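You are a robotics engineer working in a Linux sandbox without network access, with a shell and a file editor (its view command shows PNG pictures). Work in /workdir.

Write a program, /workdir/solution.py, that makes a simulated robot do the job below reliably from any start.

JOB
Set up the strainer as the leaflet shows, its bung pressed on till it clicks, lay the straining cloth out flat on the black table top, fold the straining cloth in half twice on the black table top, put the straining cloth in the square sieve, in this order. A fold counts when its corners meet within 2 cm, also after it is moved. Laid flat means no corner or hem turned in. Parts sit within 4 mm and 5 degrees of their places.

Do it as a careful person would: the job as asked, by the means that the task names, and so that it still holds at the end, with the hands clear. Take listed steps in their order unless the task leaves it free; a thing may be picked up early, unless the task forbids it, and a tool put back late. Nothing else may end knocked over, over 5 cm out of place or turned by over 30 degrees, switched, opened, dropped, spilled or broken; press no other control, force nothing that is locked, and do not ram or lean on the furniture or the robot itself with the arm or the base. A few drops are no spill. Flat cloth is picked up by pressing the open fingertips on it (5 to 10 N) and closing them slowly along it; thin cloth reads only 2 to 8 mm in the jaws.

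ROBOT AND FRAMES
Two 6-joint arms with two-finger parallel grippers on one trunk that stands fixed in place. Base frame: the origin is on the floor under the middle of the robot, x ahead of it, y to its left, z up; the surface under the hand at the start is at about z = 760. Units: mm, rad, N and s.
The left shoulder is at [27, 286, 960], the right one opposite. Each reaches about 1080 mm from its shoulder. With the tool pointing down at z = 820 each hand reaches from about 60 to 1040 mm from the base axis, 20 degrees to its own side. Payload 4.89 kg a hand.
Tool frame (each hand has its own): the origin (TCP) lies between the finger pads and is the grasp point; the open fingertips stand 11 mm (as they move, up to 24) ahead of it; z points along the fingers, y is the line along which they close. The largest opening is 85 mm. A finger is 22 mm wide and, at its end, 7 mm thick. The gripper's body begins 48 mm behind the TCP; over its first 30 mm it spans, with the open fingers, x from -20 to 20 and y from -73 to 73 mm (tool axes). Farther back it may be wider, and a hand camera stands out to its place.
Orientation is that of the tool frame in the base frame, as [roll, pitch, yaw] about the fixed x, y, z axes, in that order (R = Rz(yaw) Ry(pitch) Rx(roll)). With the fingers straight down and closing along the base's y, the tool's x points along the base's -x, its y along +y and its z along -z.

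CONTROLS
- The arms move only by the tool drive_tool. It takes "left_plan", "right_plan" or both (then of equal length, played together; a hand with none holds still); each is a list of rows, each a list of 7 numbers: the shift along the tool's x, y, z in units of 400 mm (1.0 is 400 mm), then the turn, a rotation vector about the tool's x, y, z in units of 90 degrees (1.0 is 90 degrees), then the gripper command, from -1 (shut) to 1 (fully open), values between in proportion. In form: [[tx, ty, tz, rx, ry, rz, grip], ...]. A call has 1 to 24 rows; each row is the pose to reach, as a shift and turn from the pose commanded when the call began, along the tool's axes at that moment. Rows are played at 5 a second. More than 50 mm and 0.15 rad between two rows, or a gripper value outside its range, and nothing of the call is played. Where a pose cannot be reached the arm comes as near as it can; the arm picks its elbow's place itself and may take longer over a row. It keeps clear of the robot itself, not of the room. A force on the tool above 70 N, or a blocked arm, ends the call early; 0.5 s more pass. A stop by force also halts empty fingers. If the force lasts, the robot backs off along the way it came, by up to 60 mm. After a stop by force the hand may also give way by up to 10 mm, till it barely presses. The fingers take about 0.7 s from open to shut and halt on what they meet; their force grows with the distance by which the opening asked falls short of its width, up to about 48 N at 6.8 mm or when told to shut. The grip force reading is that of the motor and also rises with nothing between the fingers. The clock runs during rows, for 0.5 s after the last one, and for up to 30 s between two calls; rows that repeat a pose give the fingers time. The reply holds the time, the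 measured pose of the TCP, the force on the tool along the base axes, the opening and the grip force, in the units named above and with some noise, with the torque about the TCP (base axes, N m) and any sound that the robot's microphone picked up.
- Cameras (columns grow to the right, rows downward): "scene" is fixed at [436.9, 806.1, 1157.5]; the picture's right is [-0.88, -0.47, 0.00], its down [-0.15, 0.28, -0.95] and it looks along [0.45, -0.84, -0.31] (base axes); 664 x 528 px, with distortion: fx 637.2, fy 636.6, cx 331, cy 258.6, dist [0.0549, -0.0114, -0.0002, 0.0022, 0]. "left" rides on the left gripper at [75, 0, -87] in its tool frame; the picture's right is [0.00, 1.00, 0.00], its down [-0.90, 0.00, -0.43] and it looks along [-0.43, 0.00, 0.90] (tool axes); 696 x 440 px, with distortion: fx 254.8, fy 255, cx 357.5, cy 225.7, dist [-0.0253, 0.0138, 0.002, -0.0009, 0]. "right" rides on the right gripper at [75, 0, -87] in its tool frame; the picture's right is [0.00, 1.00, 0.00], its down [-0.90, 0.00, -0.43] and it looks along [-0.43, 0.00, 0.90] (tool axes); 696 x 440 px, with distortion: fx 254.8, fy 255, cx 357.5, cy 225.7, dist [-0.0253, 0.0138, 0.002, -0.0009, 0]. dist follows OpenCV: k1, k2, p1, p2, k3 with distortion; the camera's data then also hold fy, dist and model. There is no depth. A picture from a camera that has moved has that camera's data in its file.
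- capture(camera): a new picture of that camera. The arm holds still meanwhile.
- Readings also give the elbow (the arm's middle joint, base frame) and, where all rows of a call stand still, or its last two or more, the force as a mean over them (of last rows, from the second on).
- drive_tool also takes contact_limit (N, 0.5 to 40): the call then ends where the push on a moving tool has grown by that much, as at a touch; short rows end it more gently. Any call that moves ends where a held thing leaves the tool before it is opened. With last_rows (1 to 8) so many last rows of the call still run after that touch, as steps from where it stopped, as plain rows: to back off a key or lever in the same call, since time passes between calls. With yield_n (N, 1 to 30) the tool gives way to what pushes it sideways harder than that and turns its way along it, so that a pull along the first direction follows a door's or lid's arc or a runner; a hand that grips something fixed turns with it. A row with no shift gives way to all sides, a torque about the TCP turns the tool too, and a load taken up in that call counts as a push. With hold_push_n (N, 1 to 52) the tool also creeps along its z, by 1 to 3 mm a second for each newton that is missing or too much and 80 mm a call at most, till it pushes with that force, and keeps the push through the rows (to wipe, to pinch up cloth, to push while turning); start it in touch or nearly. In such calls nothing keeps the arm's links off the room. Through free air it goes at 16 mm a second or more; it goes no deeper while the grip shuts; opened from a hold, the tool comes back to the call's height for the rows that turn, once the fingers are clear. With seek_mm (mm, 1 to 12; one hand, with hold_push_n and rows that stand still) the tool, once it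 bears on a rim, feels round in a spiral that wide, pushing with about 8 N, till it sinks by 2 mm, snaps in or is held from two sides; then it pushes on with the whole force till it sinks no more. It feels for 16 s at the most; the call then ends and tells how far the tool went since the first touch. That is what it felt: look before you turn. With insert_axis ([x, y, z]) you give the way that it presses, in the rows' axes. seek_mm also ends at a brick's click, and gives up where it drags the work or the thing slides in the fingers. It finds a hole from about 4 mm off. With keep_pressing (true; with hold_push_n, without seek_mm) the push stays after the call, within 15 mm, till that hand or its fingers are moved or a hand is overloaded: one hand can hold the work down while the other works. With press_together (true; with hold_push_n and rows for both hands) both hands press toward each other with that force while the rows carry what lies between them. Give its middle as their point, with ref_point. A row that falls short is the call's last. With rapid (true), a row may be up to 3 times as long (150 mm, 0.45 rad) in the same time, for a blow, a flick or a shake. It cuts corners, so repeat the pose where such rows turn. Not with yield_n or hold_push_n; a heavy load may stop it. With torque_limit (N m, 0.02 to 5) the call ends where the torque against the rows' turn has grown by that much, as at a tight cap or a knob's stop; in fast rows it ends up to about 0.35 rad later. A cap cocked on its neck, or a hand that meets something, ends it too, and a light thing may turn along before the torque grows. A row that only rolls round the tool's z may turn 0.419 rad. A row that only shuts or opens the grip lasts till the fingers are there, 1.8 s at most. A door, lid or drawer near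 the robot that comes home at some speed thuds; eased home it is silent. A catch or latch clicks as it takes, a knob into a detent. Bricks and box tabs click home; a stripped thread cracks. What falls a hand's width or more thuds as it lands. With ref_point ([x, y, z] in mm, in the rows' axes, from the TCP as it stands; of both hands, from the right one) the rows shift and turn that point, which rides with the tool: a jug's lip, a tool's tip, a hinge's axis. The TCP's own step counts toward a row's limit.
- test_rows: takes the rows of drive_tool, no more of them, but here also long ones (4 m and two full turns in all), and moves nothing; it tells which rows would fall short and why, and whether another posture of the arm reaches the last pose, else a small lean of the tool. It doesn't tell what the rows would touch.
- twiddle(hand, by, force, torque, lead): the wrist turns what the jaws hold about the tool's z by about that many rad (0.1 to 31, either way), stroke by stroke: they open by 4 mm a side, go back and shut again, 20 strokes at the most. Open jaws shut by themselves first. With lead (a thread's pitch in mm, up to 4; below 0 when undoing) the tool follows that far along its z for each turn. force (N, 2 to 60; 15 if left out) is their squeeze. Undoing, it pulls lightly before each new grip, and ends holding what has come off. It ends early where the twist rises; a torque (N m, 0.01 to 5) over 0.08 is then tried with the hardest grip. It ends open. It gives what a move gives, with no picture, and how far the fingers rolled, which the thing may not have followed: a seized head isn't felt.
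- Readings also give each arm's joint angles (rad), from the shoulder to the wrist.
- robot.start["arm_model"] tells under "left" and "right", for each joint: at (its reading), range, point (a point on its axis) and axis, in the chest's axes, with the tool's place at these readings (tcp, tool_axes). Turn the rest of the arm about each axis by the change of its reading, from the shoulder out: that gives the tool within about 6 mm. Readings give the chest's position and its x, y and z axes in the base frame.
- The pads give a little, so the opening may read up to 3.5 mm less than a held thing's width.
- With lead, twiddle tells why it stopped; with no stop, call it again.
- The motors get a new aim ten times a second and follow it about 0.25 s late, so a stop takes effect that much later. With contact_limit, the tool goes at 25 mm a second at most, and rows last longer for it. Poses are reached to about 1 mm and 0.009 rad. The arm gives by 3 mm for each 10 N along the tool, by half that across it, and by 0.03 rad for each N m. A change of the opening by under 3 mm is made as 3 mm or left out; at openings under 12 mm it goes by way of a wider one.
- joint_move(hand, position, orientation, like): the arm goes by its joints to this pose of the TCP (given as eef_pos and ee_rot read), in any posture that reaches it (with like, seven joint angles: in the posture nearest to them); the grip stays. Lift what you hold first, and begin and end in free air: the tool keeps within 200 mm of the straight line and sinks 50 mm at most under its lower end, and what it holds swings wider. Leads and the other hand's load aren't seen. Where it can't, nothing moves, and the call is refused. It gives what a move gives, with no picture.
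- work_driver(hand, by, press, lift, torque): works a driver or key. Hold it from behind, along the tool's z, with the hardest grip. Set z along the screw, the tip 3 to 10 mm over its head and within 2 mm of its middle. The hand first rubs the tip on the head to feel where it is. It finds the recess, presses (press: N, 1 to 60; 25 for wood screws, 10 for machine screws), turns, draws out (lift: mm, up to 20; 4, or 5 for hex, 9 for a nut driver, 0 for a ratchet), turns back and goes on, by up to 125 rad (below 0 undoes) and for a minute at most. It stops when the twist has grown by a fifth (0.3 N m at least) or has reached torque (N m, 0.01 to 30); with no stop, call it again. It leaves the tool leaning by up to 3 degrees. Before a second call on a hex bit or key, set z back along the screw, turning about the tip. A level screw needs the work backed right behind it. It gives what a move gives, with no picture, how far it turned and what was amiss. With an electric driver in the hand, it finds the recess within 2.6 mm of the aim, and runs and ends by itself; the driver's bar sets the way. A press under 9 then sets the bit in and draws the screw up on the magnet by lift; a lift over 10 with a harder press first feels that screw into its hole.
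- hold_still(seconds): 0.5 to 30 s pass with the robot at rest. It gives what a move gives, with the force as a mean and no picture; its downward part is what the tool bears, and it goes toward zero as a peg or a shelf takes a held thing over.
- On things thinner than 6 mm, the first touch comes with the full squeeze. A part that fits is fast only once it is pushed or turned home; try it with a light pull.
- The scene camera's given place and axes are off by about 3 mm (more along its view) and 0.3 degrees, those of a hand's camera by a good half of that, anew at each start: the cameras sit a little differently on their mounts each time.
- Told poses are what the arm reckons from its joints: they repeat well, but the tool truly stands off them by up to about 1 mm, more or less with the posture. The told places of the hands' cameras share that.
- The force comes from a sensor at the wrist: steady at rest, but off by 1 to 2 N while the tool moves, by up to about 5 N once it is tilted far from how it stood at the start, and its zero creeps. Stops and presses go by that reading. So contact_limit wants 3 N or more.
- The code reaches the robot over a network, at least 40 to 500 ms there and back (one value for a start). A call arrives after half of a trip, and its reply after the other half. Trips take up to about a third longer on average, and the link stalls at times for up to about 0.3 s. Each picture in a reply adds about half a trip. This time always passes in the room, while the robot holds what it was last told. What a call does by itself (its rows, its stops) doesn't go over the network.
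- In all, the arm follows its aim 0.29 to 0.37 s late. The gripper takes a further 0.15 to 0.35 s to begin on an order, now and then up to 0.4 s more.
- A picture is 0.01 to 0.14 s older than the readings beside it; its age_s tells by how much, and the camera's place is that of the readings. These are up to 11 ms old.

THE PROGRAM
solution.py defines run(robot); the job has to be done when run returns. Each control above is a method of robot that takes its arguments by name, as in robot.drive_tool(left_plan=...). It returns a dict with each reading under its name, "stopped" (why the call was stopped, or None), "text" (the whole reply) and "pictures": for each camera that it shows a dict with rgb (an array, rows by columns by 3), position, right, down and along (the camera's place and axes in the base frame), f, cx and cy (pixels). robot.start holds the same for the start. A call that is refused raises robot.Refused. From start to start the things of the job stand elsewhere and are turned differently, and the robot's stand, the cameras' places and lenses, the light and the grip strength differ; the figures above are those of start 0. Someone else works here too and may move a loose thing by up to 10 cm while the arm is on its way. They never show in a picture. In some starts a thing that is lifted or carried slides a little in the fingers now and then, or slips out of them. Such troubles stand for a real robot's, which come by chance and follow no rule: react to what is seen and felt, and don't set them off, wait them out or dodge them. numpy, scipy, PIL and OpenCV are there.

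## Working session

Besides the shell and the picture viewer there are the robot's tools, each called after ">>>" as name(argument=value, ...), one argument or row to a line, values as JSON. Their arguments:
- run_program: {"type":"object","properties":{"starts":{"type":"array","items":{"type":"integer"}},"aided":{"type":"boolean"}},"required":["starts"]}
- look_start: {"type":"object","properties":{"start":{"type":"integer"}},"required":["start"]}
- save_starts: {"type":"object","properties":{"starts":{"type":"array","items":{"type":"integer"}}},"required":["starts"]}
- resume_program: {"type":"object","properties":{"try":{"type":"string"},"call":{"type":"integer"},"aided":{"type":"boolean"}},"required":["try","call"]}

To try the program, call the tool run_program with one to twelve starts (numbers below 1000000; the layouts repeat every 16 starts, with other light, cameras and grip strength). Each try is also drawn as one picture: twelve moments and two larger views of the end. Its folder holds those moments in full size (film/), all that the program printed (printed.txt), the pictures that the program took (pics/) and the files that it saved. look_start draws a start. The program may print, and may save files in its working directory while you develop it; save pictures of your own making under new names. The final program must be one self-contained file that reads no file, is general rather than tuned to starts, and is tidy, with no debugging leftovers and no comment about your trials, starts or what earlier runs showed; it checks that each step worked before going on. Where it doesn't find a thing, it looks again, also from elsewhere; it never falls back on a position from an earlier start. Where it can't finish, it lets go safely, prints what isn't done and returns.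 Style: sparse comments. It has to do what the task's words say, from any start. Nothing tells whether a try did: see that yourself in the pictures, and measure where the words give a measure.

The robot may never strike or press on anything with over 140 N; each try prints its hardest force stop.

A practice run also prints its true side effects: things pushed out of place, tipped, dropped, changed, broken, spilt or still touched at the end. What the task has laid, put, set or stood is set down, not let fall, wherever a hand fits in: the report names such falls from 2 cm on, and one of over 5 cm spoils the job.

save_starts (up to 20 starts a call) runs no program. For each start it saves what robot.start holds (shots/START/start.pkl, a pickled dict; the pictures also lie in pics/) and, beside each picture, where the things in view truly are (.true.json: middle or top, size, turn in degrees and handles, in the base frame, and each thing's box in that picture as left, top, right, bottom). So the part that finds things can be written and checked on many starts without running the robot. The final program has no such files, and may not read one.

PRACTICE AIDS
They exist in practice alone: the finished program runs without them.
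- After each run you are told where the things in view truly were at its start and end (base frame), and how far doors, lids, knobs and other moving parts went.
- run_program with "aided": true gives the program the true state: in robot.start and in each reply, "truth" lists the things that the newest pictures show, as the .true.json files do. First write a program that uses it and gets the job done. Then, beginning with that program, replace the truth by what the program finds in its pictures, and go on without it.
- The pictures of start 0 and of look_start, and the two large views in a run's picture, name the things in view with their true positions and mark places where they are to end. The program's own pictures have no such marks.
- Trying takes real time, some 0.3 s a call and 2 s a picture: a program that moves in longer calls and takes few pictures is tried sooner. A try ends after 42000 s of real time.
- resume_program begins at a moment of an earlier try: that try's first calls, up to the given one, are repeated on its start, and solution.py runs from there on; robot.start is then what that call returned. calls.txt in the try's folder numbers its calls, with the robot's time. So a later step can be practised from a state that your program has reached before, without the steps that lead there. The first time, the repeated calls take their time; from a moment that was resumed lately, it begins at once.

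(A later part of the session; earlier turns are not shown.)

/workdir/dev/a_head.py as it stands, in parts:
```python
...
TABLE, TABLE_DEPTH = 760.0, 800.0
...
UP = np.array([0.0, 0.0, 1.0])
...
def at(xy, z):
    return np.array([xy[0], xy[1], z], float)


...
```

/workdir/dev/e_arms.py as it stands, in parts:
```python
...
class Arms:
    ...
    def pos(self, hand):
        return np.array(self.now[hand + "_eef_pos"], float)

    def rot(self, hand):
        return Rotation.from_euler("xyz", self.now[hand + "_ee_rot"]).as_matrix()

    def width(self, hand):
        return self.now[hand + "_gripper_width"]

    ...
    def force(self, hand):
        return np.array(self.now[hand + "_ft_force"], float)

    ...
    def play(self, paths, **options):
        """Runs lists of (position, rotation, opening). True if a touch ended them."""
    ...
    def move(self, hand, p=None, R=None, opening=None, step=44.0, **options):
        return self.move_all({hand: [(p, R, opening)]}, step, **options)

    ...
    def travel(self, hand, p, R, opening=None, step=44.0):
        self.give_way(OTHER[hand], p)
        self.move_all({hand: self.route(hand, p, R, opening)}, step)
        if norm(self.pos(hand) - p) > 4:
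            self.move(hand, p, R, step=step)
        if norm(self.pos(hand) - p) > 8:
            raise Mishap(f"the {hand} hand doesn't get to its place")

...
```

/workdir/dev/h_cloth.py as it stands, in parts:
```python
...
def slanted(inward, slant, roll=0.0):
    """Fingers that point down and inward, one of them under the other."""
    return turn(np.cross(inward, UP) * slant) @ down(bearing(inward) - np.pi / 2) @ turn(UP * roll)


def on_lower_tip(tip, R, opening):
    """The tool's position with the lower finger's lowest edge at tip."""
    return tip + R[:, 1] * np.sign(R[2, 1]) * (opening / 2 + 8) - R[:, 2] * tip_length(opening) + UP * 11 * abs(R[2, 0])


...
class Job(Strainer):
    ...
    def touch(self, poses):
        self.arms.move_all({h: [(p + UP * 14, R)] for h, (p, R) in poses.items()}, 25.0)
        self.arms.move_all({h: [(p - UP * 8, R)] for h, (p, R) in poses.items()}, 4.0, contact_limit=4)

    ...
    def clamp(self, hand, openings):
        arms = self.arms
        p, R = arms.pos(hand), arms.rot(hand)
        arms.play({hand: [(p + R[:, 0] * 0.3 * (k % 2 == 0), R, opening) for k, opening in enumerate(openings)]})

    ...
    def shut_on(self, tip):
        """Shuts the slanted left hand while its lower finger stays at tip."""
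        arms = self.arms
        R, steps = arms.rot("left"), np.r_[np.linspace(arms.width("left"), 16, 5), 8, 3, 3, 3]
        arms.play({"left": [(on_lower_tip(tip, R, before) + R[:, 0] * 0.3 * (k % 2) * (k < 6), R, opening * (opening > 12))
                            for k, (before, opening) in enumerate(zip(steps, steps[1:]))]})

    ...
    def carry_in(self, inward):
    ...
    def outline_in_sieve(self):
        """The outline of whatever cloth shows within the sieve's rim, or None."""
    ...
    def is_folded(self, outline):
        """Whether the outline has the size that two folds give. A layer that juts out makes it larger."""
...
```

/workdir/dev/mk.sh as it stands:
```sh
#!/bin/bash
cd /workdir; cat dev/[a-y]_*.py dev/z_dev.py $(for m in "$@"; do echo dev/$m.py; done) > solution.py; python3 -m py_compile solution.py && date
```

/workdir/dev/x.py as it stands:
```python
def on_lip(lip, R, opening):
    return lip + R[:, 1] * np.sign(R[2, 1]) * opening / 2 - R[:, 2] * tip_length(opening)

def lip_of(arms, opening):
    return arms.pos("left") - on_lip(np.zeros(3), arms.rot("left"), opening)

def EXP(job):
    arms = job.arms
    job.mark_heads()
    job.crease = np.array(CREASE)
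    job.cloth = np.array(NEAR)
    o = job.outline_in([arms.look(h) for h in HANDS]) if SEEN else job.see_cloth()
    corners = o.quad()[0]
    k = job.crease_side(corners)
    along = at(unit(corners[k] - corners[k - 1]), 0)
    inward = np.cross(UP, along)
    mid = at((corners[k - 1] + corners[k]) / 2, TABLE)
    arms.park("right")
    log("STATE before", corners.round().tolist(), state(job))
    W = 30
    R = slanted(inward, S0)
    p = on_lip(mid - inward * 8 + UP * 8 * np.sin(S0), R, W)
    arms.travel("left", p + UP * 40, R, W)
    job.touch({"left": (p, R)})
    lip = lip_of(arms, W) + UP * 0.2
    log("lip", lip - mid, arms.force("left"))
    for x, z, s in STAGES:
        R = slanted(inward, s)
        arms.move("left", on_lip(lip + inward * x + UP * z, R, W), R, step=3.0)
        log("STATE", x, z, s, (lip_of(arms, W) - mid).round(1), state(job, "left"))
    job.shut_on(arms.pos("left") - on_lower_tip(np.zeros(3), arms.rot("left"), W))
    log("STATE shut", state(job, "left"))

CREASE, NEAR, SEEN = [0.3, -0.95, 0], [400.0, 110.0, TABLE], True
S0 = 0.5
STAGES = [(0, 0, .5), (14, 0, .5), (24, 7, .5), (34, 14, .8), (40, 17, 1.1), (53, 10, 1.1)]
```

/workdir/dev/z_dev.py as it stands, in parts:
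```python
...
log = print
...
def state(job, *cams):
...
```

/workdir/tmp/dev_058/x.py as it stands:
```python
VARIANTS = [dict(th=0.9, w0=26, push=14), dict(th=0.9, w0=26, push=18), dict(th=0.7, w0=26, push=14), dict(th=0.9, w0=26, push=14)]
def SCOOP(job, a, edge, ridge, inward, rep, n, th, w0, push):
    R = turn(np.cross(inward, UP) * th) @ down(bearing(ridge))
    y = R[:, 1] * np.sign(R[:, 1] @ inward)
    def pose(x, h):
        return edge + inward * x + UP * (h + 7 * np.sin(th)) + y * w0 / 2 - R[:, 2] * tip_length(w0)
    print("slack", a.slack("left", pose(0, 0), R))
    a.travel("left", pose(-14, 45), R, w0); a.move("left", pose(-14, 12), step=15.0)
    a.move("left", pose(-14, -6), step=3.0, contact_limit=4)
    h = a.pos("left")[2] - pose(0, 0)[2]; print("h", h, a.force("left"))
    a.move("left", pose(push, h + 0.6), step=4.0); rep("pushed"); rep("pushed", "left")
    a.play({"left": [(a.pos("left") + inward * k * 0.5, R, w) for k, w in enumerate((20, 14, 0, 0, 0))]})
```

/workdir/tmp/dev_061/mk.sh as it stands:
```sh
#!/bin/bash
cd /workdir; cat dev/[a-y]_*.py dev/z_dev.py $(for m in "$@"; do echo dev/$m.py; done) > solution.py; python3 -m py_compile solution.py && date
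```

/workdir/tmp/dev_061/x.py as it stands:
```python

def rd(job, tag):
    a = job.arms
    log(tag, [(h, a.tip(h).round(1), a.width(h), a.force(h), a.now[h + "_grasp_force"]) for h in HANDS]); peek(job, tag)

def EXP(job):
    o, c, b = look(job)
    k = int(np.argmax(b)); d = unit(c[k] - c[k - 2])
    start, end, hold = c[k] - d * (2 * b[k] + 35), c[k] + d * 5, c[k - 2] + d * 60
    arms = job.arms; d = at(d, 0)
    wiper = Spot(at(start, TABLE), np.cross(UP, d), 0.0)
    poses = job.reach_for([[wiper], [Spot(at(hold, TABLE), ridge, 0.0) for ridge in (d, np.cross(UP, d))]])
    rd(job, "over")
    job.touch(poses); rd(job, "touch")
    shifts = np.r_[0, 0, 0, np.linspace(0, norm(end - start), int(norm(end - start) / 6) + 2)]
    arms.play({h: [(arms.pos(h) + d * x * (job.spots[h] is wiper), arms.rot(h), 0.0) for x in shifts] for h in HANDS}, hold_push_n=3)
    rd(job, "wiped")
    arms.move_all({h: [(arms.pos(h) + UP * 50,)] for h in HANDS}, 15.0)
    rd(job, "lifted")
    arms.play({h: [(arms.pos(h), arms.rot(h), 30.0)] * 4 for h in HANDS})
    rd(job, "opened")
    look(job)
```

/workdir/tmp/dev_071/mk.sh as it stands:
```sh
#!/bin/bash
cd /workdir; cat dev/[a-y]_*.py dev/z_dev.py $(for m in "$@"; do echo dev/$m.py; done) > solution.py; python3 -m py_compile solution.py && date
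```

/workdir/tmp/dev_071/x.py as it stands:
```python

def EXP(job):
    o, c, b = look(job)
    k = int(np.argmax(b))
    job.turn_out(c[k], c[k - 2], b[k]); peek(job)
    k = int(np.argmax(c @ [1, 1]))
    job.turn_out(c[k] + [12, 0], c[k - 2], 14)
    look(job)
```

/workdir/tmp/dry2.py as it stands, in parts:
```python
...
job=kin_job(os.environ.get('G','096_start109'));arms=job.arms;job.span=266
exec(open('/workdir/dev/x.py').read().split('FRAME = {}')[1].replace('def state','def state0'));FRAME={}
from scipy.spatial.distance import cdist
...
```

View /workdir/tmp/a.png

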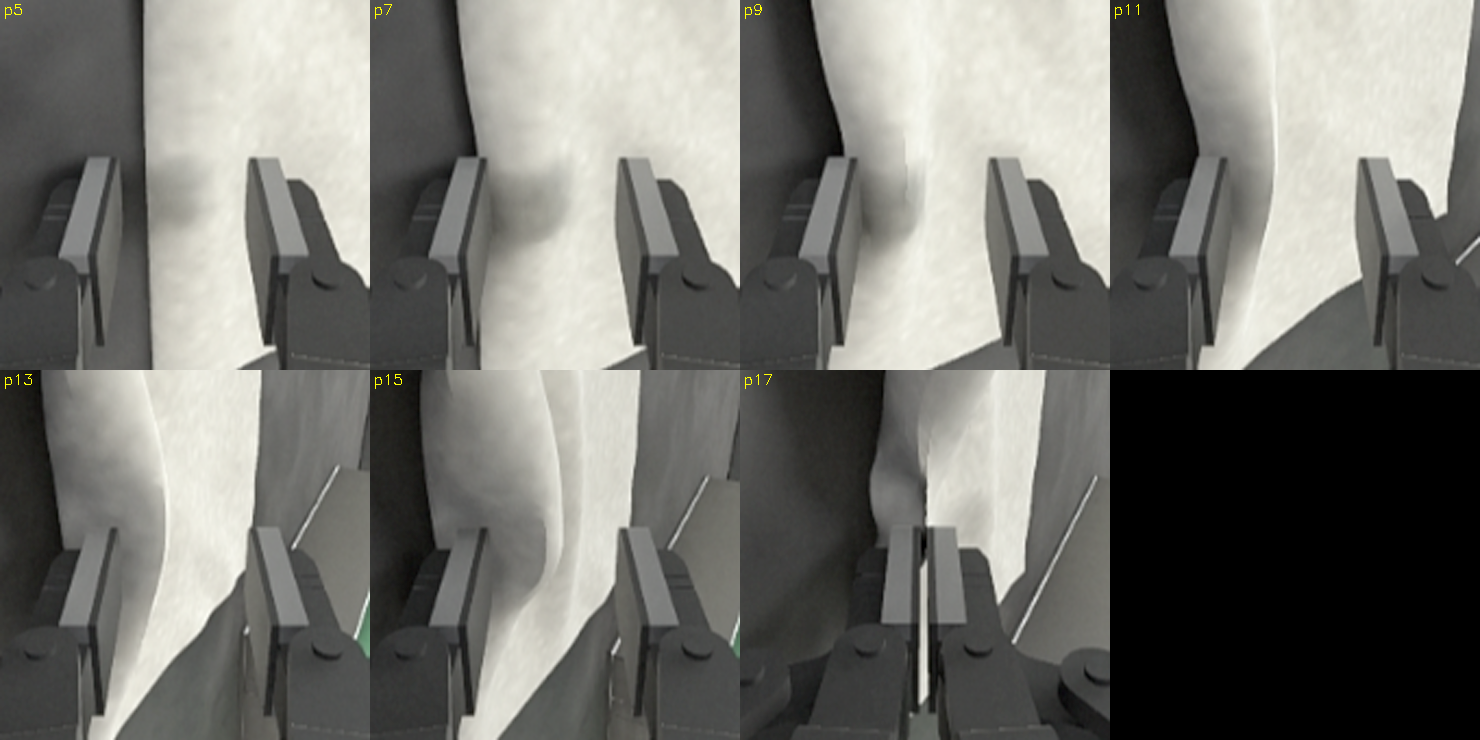

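```bash
cd /workdir
python3 - <<'E'
s=open('/workdir/dev/x.py').read()
i=s.index('    W = 30')
s=s[:i]+'''    W = 56
    R = slanted(inward, S0)
    p = on_lip(mid - inward * 8 + UP * 8 * np.sin(S0), R, W)
    arms.travel("left", p + UP * 40, R, W)
    job.touch({"left": (p, R)})
    lip = lip_of(arms, W) + UP * 0.2
    log("lip", lip - mid, arms.force("left"))
    lip = at(mid, lip[2])
    def go(x, z, s, w=None, step=3.0):
        R = slanted(inward, s)
        w = arms.asked["left"] if w is None else w
        arms.move("left", on_lip(lip + inward * x + UP * z, R, w), R, w, step=step)
    def show(tag):
        log("STATE", tag, (lip_of(arms, arms.width("left")) - mid).round(1), state(job, "left"))
    def shut():
        job.shut_on(arms.pos("left") - on_lower_tip(np.zeros(3), arms.rot("left"), arms.width("left")))
    go(5, 0, S0); go(11, 7, S0); show("lifted")
    go(17, 16, 0.9); show("turned")
    shut(); show("shut")
    go(24, 30, 0.3); show("upright")
    with suppress(Slipped):
        R = arms.rot("left"); q = lip_of(arms, arms.width("left"))
        arms.play({"left": [(on_lip(q, R, w0), R, w) for w0, w in ((3, 14), (10, 14), (14, 14))]})
    show("open")
    arms.move("left", arms.pos("left") + arms.rot("left")[:, 2] * 17, step=6.0); show("dived")
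    job.clamp("left", (13, 0, 0)); show("shut2")
    job.carry_in(inward)
    log("STATE off", state(job))
    log("folded", job.is_folded(job.outline_in_sieve()))

CREASE, NEAR, SEEN = [0.3, -0.95, 0], [400.0, 110.0, TABLE], True
S0 = 0.25
'''
open('/workdir/dev/x.py','w').write(s)
E
dev/mk.sh stdata m18 x
```

```text
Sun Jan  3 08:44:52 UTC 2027
```

>>> resume_program(
  try="115_start39",
  call=331,
  aided=true,
)

```text
start 39: the program ran to its end; ended at 736 s after 33 calls; force stops 0; side effects: none; picture: runs/118_start39/film.png
truly, at the start (base frame, mm): straining pan middle [602.0, 342.0, 790.0], turned -81.0 degrees; support bar middle [398.0, -309.0, 781.0], turned -84.0 degrees; support bar middle [443.0, -303.0, 781.0], turned -84.0 degrees; support bar middle [489.0, -298.0, 781.0], turned -84.0 degrees; square sieve middle [668.0, -323.0, 786.0], turned -39.0 degrees; drain bung middle [465.0, 168.0, 772.0], turned 95.0 degrees; straining cloth middle [624.0, -8.0, 778.0], its own corners [[616.0, -38.0, 761.0], [695.0, -56.0, 770.0], [708.0, 47.0, 761.0], [486.0, 25.0, 761.0]], 33% lying open; black table top top [625.0, 50.0, 760.0], turned 0.0 degrees; square sieve top [668.0, -323.0, 772.0], turned -39.0 degrees; sieve board middle [565.0, -290.0, 768.0], turned -84.0 degrees; strainer leaflet middle [923.0, 137.0, 893.0], turned -93.0 degrees
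truly, at the end (base frame, mm): straining pan middle [602.0, 342.0, 790.0], turned -81.0 degrees; support bar middle [533.0, 333.0, 803.0], turned -81.0 degrees; support bar middle [601.0, 343.0, 803.0], turned -80.0 degrees; support bar middle [672.0, 354.0, 803.0], turned -81.0 degrees; square sieve middle [602.0, 341.0, 827.0], turned 9.0 degrees; straining cloth middle [389.0, 117.0, 762.0], its own corners [[459.0, 197.0, 767.0], [454.0, 199.0, 762.0], [451.0, 199.0, 761.0], [454.0, 194.0, 761.0]], 26% lying open; black table top top [625.0, 50.0, 760.0], turned 0.0 degrees; square sieve top [602.0, 341.0, 813.0], turned -81.0 degrees; aluminium guide bar middle [650.0, 580.0, 769.0], turned -2.0 degrees; sieve board middle [565.0, -290.0, 768.0], turned -84.0 degrees
<run_path>.Slipped: the cloth isn't in the fingers
```

```bash
cd /workdir; dev/gp 118_start39
```

```text
[4 694s p3] STATE before [[314.0,26.0],[474.0,41.0],[460.0,201.0],[298.0,185.0]] ([(85.3,[369,220,341])],[[459,196,6],[454,199,2],[451,198,1],[453,193,1]],'gap',9)
[7 701s p3] lip [ 0.72 -7.48  1.4 ] [-0.7  0.6  0.2]
[11 705s p5] STATE lifted [-0.9 10.8  8.6] ([(56.5,[391,71,16])],[[459,197,6],[454,199,2],[451,198,1],[453,194,1]],'gap',9)
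[14 708s p7] STATE turned [-1.2 16.1 16.9] ([(56.5,[391,67,39])],[[460,197,6],[454,200,2],[451,199,1],[454,194,1]],'gap',10)
[17 712s p9] STATE shut [-1.7 17.6 18.2] ([(0.0,[392,51,18])],[[459,197,7],[454,199,2],[451,199,1],[454,194,1]],'gap',10)
[20 716s p11] STATE upright [-2.  23.1 32.1] ([(0.0,[392,57,32])],[[459,197,7],[454,199,2],[451,199,1],[454,194,1]],'gap',10)
[23 718s p13] STATE open [-2.2 23.1 31.7] ([(14.1,[391,63,34])],[[459,197,7],[454,199,2],[451,199,1],[454,194,1]],'gap',10)
[26 720s p15] STATE dived [-2.9 29.1 15.5] ([(14.1,[391,69,18])],[[459,197,7],[454,199,2],[451,199,1],[454,194,1]],'gap',10)
[29 723s p17] STATE shut2 [-3.6 35.7 17.7] ([(0.0,[390,69,18])],[[459,197,7],[454,199,2],[451,199,1],[454,194,1]],'gap',10)
[33 736s p18] Traceback (most recent call last):
  File "solution.py",line 2766,in run
    main(Spy(robot))
    ~~~~^^^^^^^^^^^^
  File "solution.py",line 2796,in main
    EXP(job)
    ~~~^^^^^
  File "solution.py",line 2843,in EXP
    job.carry_in(inward)
    ~~~~~~~~~~~~^^^^^^^^
  File "solution.py",line 2573,in carry_in
    self.check_hold(["left"])
    ~~~~~~~~~~~~~~~^^^^^^^^^^
  File "solution.py",line 1996,in check_hold
    raise Slipped("the cloth isn't in the fingers")
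<run_path>.Slipped: the cloth isn't in the fingers
```

View /workdir/tmp/a.png

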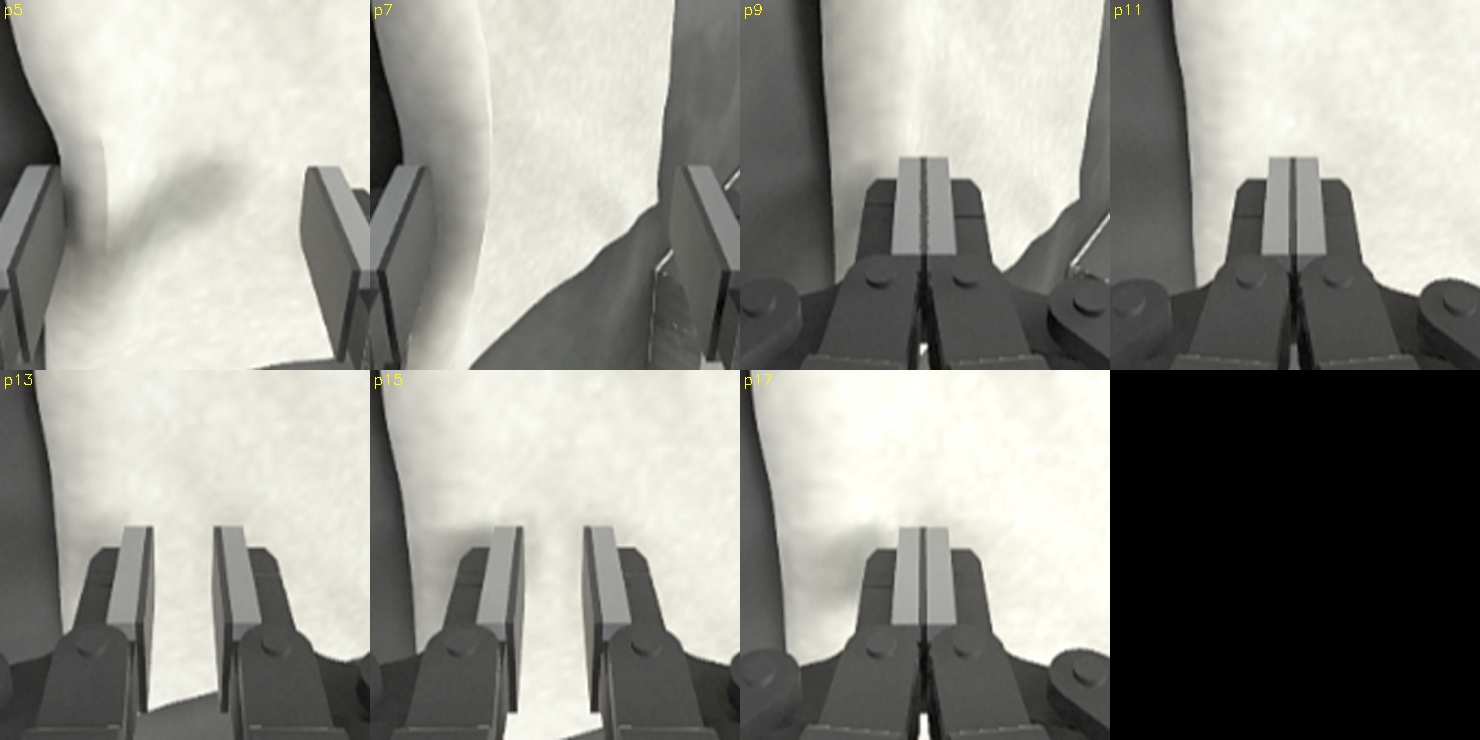

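```bash
cd /workdir; cat tmp/dense.py; cat tmp/k3.py; grep -B2 -A8 "would meet" runs/115_start58/log.txt | cut -c1-260 | head -50; grep -A1 "p120\]" runs/115_start66/log.txt | head -3
```

```text
from scipy.spatial.distance import cdist
def dense(op):
    w,tip=op/2,tip_length(op)
    L=[(tip, 11, w, w + 7), (tip - 22, 12, w, w + 14), (tip - 44, 16, w, w + 26), (tip - 62, 20, 0, max(w + 31, 52)),(-75,20,0,max(w+31,52))]
    P=[]
    for a,b in zip(L,L[1:]):
        for f in np.linspace(0,1,5):
            z,h,i,o=np.array(a)*(1-f)+np.array(b)*f
            P+=[[x,s*y,z] for s in(-1,1) for x in np.linspace(-h,h,5) for y in np.linspace(i,o,4)]
    ring=np.array([toward(a) for a in np.arange(24)*np.pi/12])
    for z in np.arange(-75,-200,-10): P+=list(ring*45+UP*z)
    P+=list(box_corners(np.linspace(30,98,8),np.linspace(-24,24,5),np.linspace(-72,-115,5)))
    return np.array(P)
import sys
log=lambda *a:None
from scipy.spatial.distance import cdist
for L in range(16):
  for dy in (0,):
    job=kin_job(LAYOUTS[L]);arms=job.arms;job.span=266
    r=job.runways((312,312),80,np.pi+np.radians([0,8,-8,16,-16,25,-25]))[0]
    c=square(r.centre,bearing(r.way)+dy,312)
    def free():
        held=at(arms.tip("right"),TABLE)
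        along, inward = -job.crease, np.cross(job.crease, UP)
        arms.look=lambda h:type("V",(),dict(grey=np.ones(3),sample=lambda s,*a:np.zeros(4)))()
        arms.inspect("left", job.cloth, 0.0, 420, 75)
        k=held+along*HEM_OUT-inward*GRIP_IN
        job.doubled_outline=lambda v:([k,k+inward*312],0)
        return k,k+inward*312
    job.free_corners=free
    out=[]
    def wrapf(name):
        f=getattr(job,name)
        def g(*a,**k):
            v=f(*a,**k); b={k[0]:v for k,v in bad(job).items()}
            if b: out.append((name,b))
            return v
        setattr(job,name,g)
    for n in ('fold_once','release_crease','grip_corner','turn_over','scoop','carry_in'): wrapf(n)
    try:
        job.fold_twice(c,np.zeros(4))
        cc=square(job.cloth,bearing(job.crease),156)
        job.put_in_sieve(cc)
    except Mishap as e: out.append(('FAIL',str(e)))
    print(L,dy,job.cloth[:2].round(),out)
[351 735s p88]    truth [[534, 135, 765], [482, -174, 761], [483, -177, 761], [537, 128, 765]] 830.0 0.48 [313   3 309   7]
[352 735s p89] STATE raised [-2. -0.  0.] [-0. -0.  0.] ([(85.0, [435, -8, 322]), (2.1, [370, -126, 58])], [[534, 135, 5], [482, -174, 1], [483, -177, 1], [537, 128, 5]], 'gap', 316)
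[356 746s p89]    >> left hand out of reach, approached as far as the arm can: row 2 (row 2: the arm would meet the other arm; short by 3.0 mm and 0.0 rad)
[356 746s p89] the cloth: the left hand can't get there
[359 750s p89]    >> left hand out of reach, approached as far as the arm can: row 2 (row 2: the arm would meet the other arm; short by 40.0 mm and 0.07 rad)
[359 750s p89] while setting the cloth down: the left hand can't get there
[364 757s p89]    >> left hand out of reach, approached as far as the arm can: row 3 (row 3: the arm would meet the other arm; short by 6.0 mm and 0.0 rad)
[365 758s p89]    >> right hand out of reach, approached as far as the arm can: row 1 (row 1: the arm would meet the other arm; short by 13.0 mm and 0.0 rad)
[366 759s p89]    >> right hand out of reach, approached as far as the arm can: row 1 (row 1: the arm would meet the other arm; short by 13.0 mm and 0.0 rad)
[367 760s p89]    >> right hand out of reach, approached as far as the arm can: row 1 (row 1: the arm would meet the other arm; short by 13.0 mm and 0.0 rad)
[368 762s p89]    >> right hand out of reach, approached as far as the arm can: row 1 (row 1: the arm would meet the other arm; short by 13.0 mm and 0.0 rad)
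[369 763s p89]    >> right hand out of reach, approached as far as the arm can: row 1 (row 1: the arm would meet the other arm; short by 13.0 mm and 0.0 rad)
[370 764s p89]    >> right hand out of reach, approached as far as the arm can: row 1 (row 1: the arm would meet the other arm; short by 13.0 mm and 0.0 rad)
[371 765s p89]    >> right hand out of reach, approached as far as the arm can: row 1 (row 1: the arm would meet the other arm; short by 13.0 mm and 0.0 rad)
[372 768s p89]    >> stopped in row 11 (right hand): the force on the tool passed its limit at 83 N (the readings are from after the stop) (hand on the other arm); the commanded pose is now the measured one
[372 768s p89] the cloth: stopped in row 11 (right hand): the force on the tool passed its limit at 83 N (the readings are from after the stop) (hand on the other arm); the commanded pose is now the measured one
[381 779s p90]    truth [[533, 134, 765], [485, -176, 761], [488, -178, 762], [536, 127, 765]] 770.0 0.51 [313   3 308   7]
[382 779s p91]    truth [[533, 134, 765], [485, -176, 761], [488, -178, 762], [536, 127, 765]] 770.0 0.51 [313   3 308   7]
[382 779s p91] quad [[331.0, -154.0], [487.0, -179.0], [537.0, 136.0], [381.0, 156.0]] [158. 319. 157. 314.] [3. 2. 5. 1.] 3.6 0.514 0.0
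[382 779s p91] corners [([331, -152], 2.95), ([487, -178], 7.63), ([535, 134], 0.18), ([382, 156], 0.38)] 1.8793738598954437 305.9442262742167
[382 779s p91] ACT pair st0 2
[383 779s p91] plan [0] [('right', array([ 471., -145.]), 0.0), ('left', array([506., 104.]), 0.0)]
[594 1312s p120]    truth [[671, 312, 816], [652, 333, 823], [661, 331, 814], [674, 310, 816]] 828.0 0.28 [29 12 24  3]
[594 1312s p120] in sieve [160. 171. 151. 168.] 1.0894945270620344 0.0 (array([2.86, 2.12, 3.05, 3.99]), 4.51947147690413)
[594 1312s p120] box [ 4.7 18.3] [ 4.5 15.3 -4.7 12.1] [2.9 2.1 3.1 4. ] 4.5 0.0
```

```bash
cd /workdir; ls dev; wc -l dev/[a-z]_*.py; cat dev/x.py; cat tmp/dense.py
```

```text
a_head.py
b_view.py
base0.py
c_parts.py
cam0.py
chain.py
d_table.py
e_arms.py
exp1.py
f_strainer.py
final.py
fp
free.py
g_outline.py
gp
h_cloth.py
hang.py
hp
lg
lg2
lg3
m1.py
m10.py
m11.py
m12.py
m13.py
m14.py
m15.py
m16.py
m17.py
m18.py
m19.py
m2.py
m20.py
m3.py
m4.py
m5.py
m6.py
m7.py
m8.py
m9.py
mk.sh
mont.py
old_exp0.py
pics
py
show
st.py
stdata.py
t.py
v1.py
v2.py
v3.py
x.py
y_run.py
z_dev.py
   103 dev/a_head.py
   193 dev/b_view.py
   283 dev/c_parts.py
   119 dev/d_table.py
   253 dev/e_arms.py
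   744 dev/f_strainer.py
   127 dev/g_outline.py
   832 dev/h_cloth.py
    15 dev/y_run.py
   101 dev/z_dev.py
  2770 total

def on_lip(lip, R, opening):
    return lip + R[:, 1] * np.sign(R[2, 1]) * opening / 2 - R[:, 2] * tip_length(opening)

def lip_of(arms, opening):
    return arms.pos("left") - on_lip(np.zeros(3), arms.rot("left"), opening)

def EXP(job):
    arms = job.arms
    job.mark_heads()
    job.crease = np.array(CREASE)
    job.cloth = np.array(NEAR)
    o = job.outline_in([arms.look(h) for h in HANDS]) if SEEN else job.see_cloth()
    corners = o.quad()[0]
    k = job.crease_side(corners)
    along = at(unit(corners[k] - corners[k - 1]), 0)
    inward = np.cross(UP, along)
    mid = at((corners[k - 1] + corners[k]) / 2, TABLE)
    arms.park("right")
    log("STATE before", corners.round().tolist(), state(job))
    W = 56
    R = slanted(inward, S0)
    p = on_lip(mid - inward * 8 + UP * 8 * np.sin(S0), R, W)
    arms.travel("left", p + UP * 40, R, W)
    job.touch({"left": (p, R)})
    lip = lip_of(arms, W) + UP * 0.2
    log("lip", lip - mid, arms.force("left"))
    lip = at(mid, lip[2])
    def go(x, z, s, w=None, step=3.0):
        R = slanted(inward, s)
        w = arms.asked["left"] if w is None else w
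        arms.move("left", on_lip(lip + inward * x + UP * z, R, w), R, w, step=step)
    def show(tag):
        log("STATE", tag, (lip_of(arms, arms.width("left")) - mid).round(1), state(job, "left"))
    def shut():
        job.shut_on(arms.pos("left") - on_lower_tip(np.zeros(3), arms.rot("left"), arms.width("left")))
    go(5, 0, S0); go(11, 7, S0); show("lifted")
    go(17, 16, 0.9); show("turned")
    shut(); show("shut")
    go(24, 30, 0.3); show("upright")
    with suppress(Slipped):
        R = arms.rot("left"); q = lip_of(arms, arms.width("left"))
        arms.play({"left": [(on_lip(q, R, w0), R, w) for w0, w in ((3, 14), (10, 14), (14, 14))]})
    show("open")
    arms.move("left", arms.pos("left") + arms.rot("left")[:, 2] * 17, step=6.0); show("dived")
    job.clamp("left", (13, 0, 0)); show("shut2")
    job.carry_in(inward)
    log("STATE off", state(job))
    log("folded", job.is_folded(job.outline_in_sieve()))

CREASE, NEAR, SEEN = [0.3, -0.95, 0], [400.0, 110.0, TABLE], True
S0 = 0.25
from scipy.spatial.distance import cdist
def dense(op):
    w,tip=op/2,tip_length(op)
    L=[(tip, 11, w, w + 7), (tip - 22, 12, w, w + 14), (tip - 44, 16, w, w + 26), (tip - 62, 20, 0, max(w + 31, 52)),(-75,20,0,max(w+31,52))]
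    P=[]
    for a,b in zip(L,L[1:]):
        for f in np.linspace(0,1,5):
            z,h,i,o=np.array(a)*(1-f)+np.array(b)*f
            P+=[[x,s*y,z] for s in(-1,1) for x in np.linspace(-h,h,5) for y in np.linspace(i,o,4)]
    ring=np.array([toward(a) for a in np.arange(24)*np.pi/12])
    for z in np.arange(-75,-200,-10): P+=list(ring*45+UP*z)
    P+=list(box_corners(np.linspace(30,98,8),np.linspace(-24,24,5),np.linspace(-72,-115,5)))
    return np.array(P)
```

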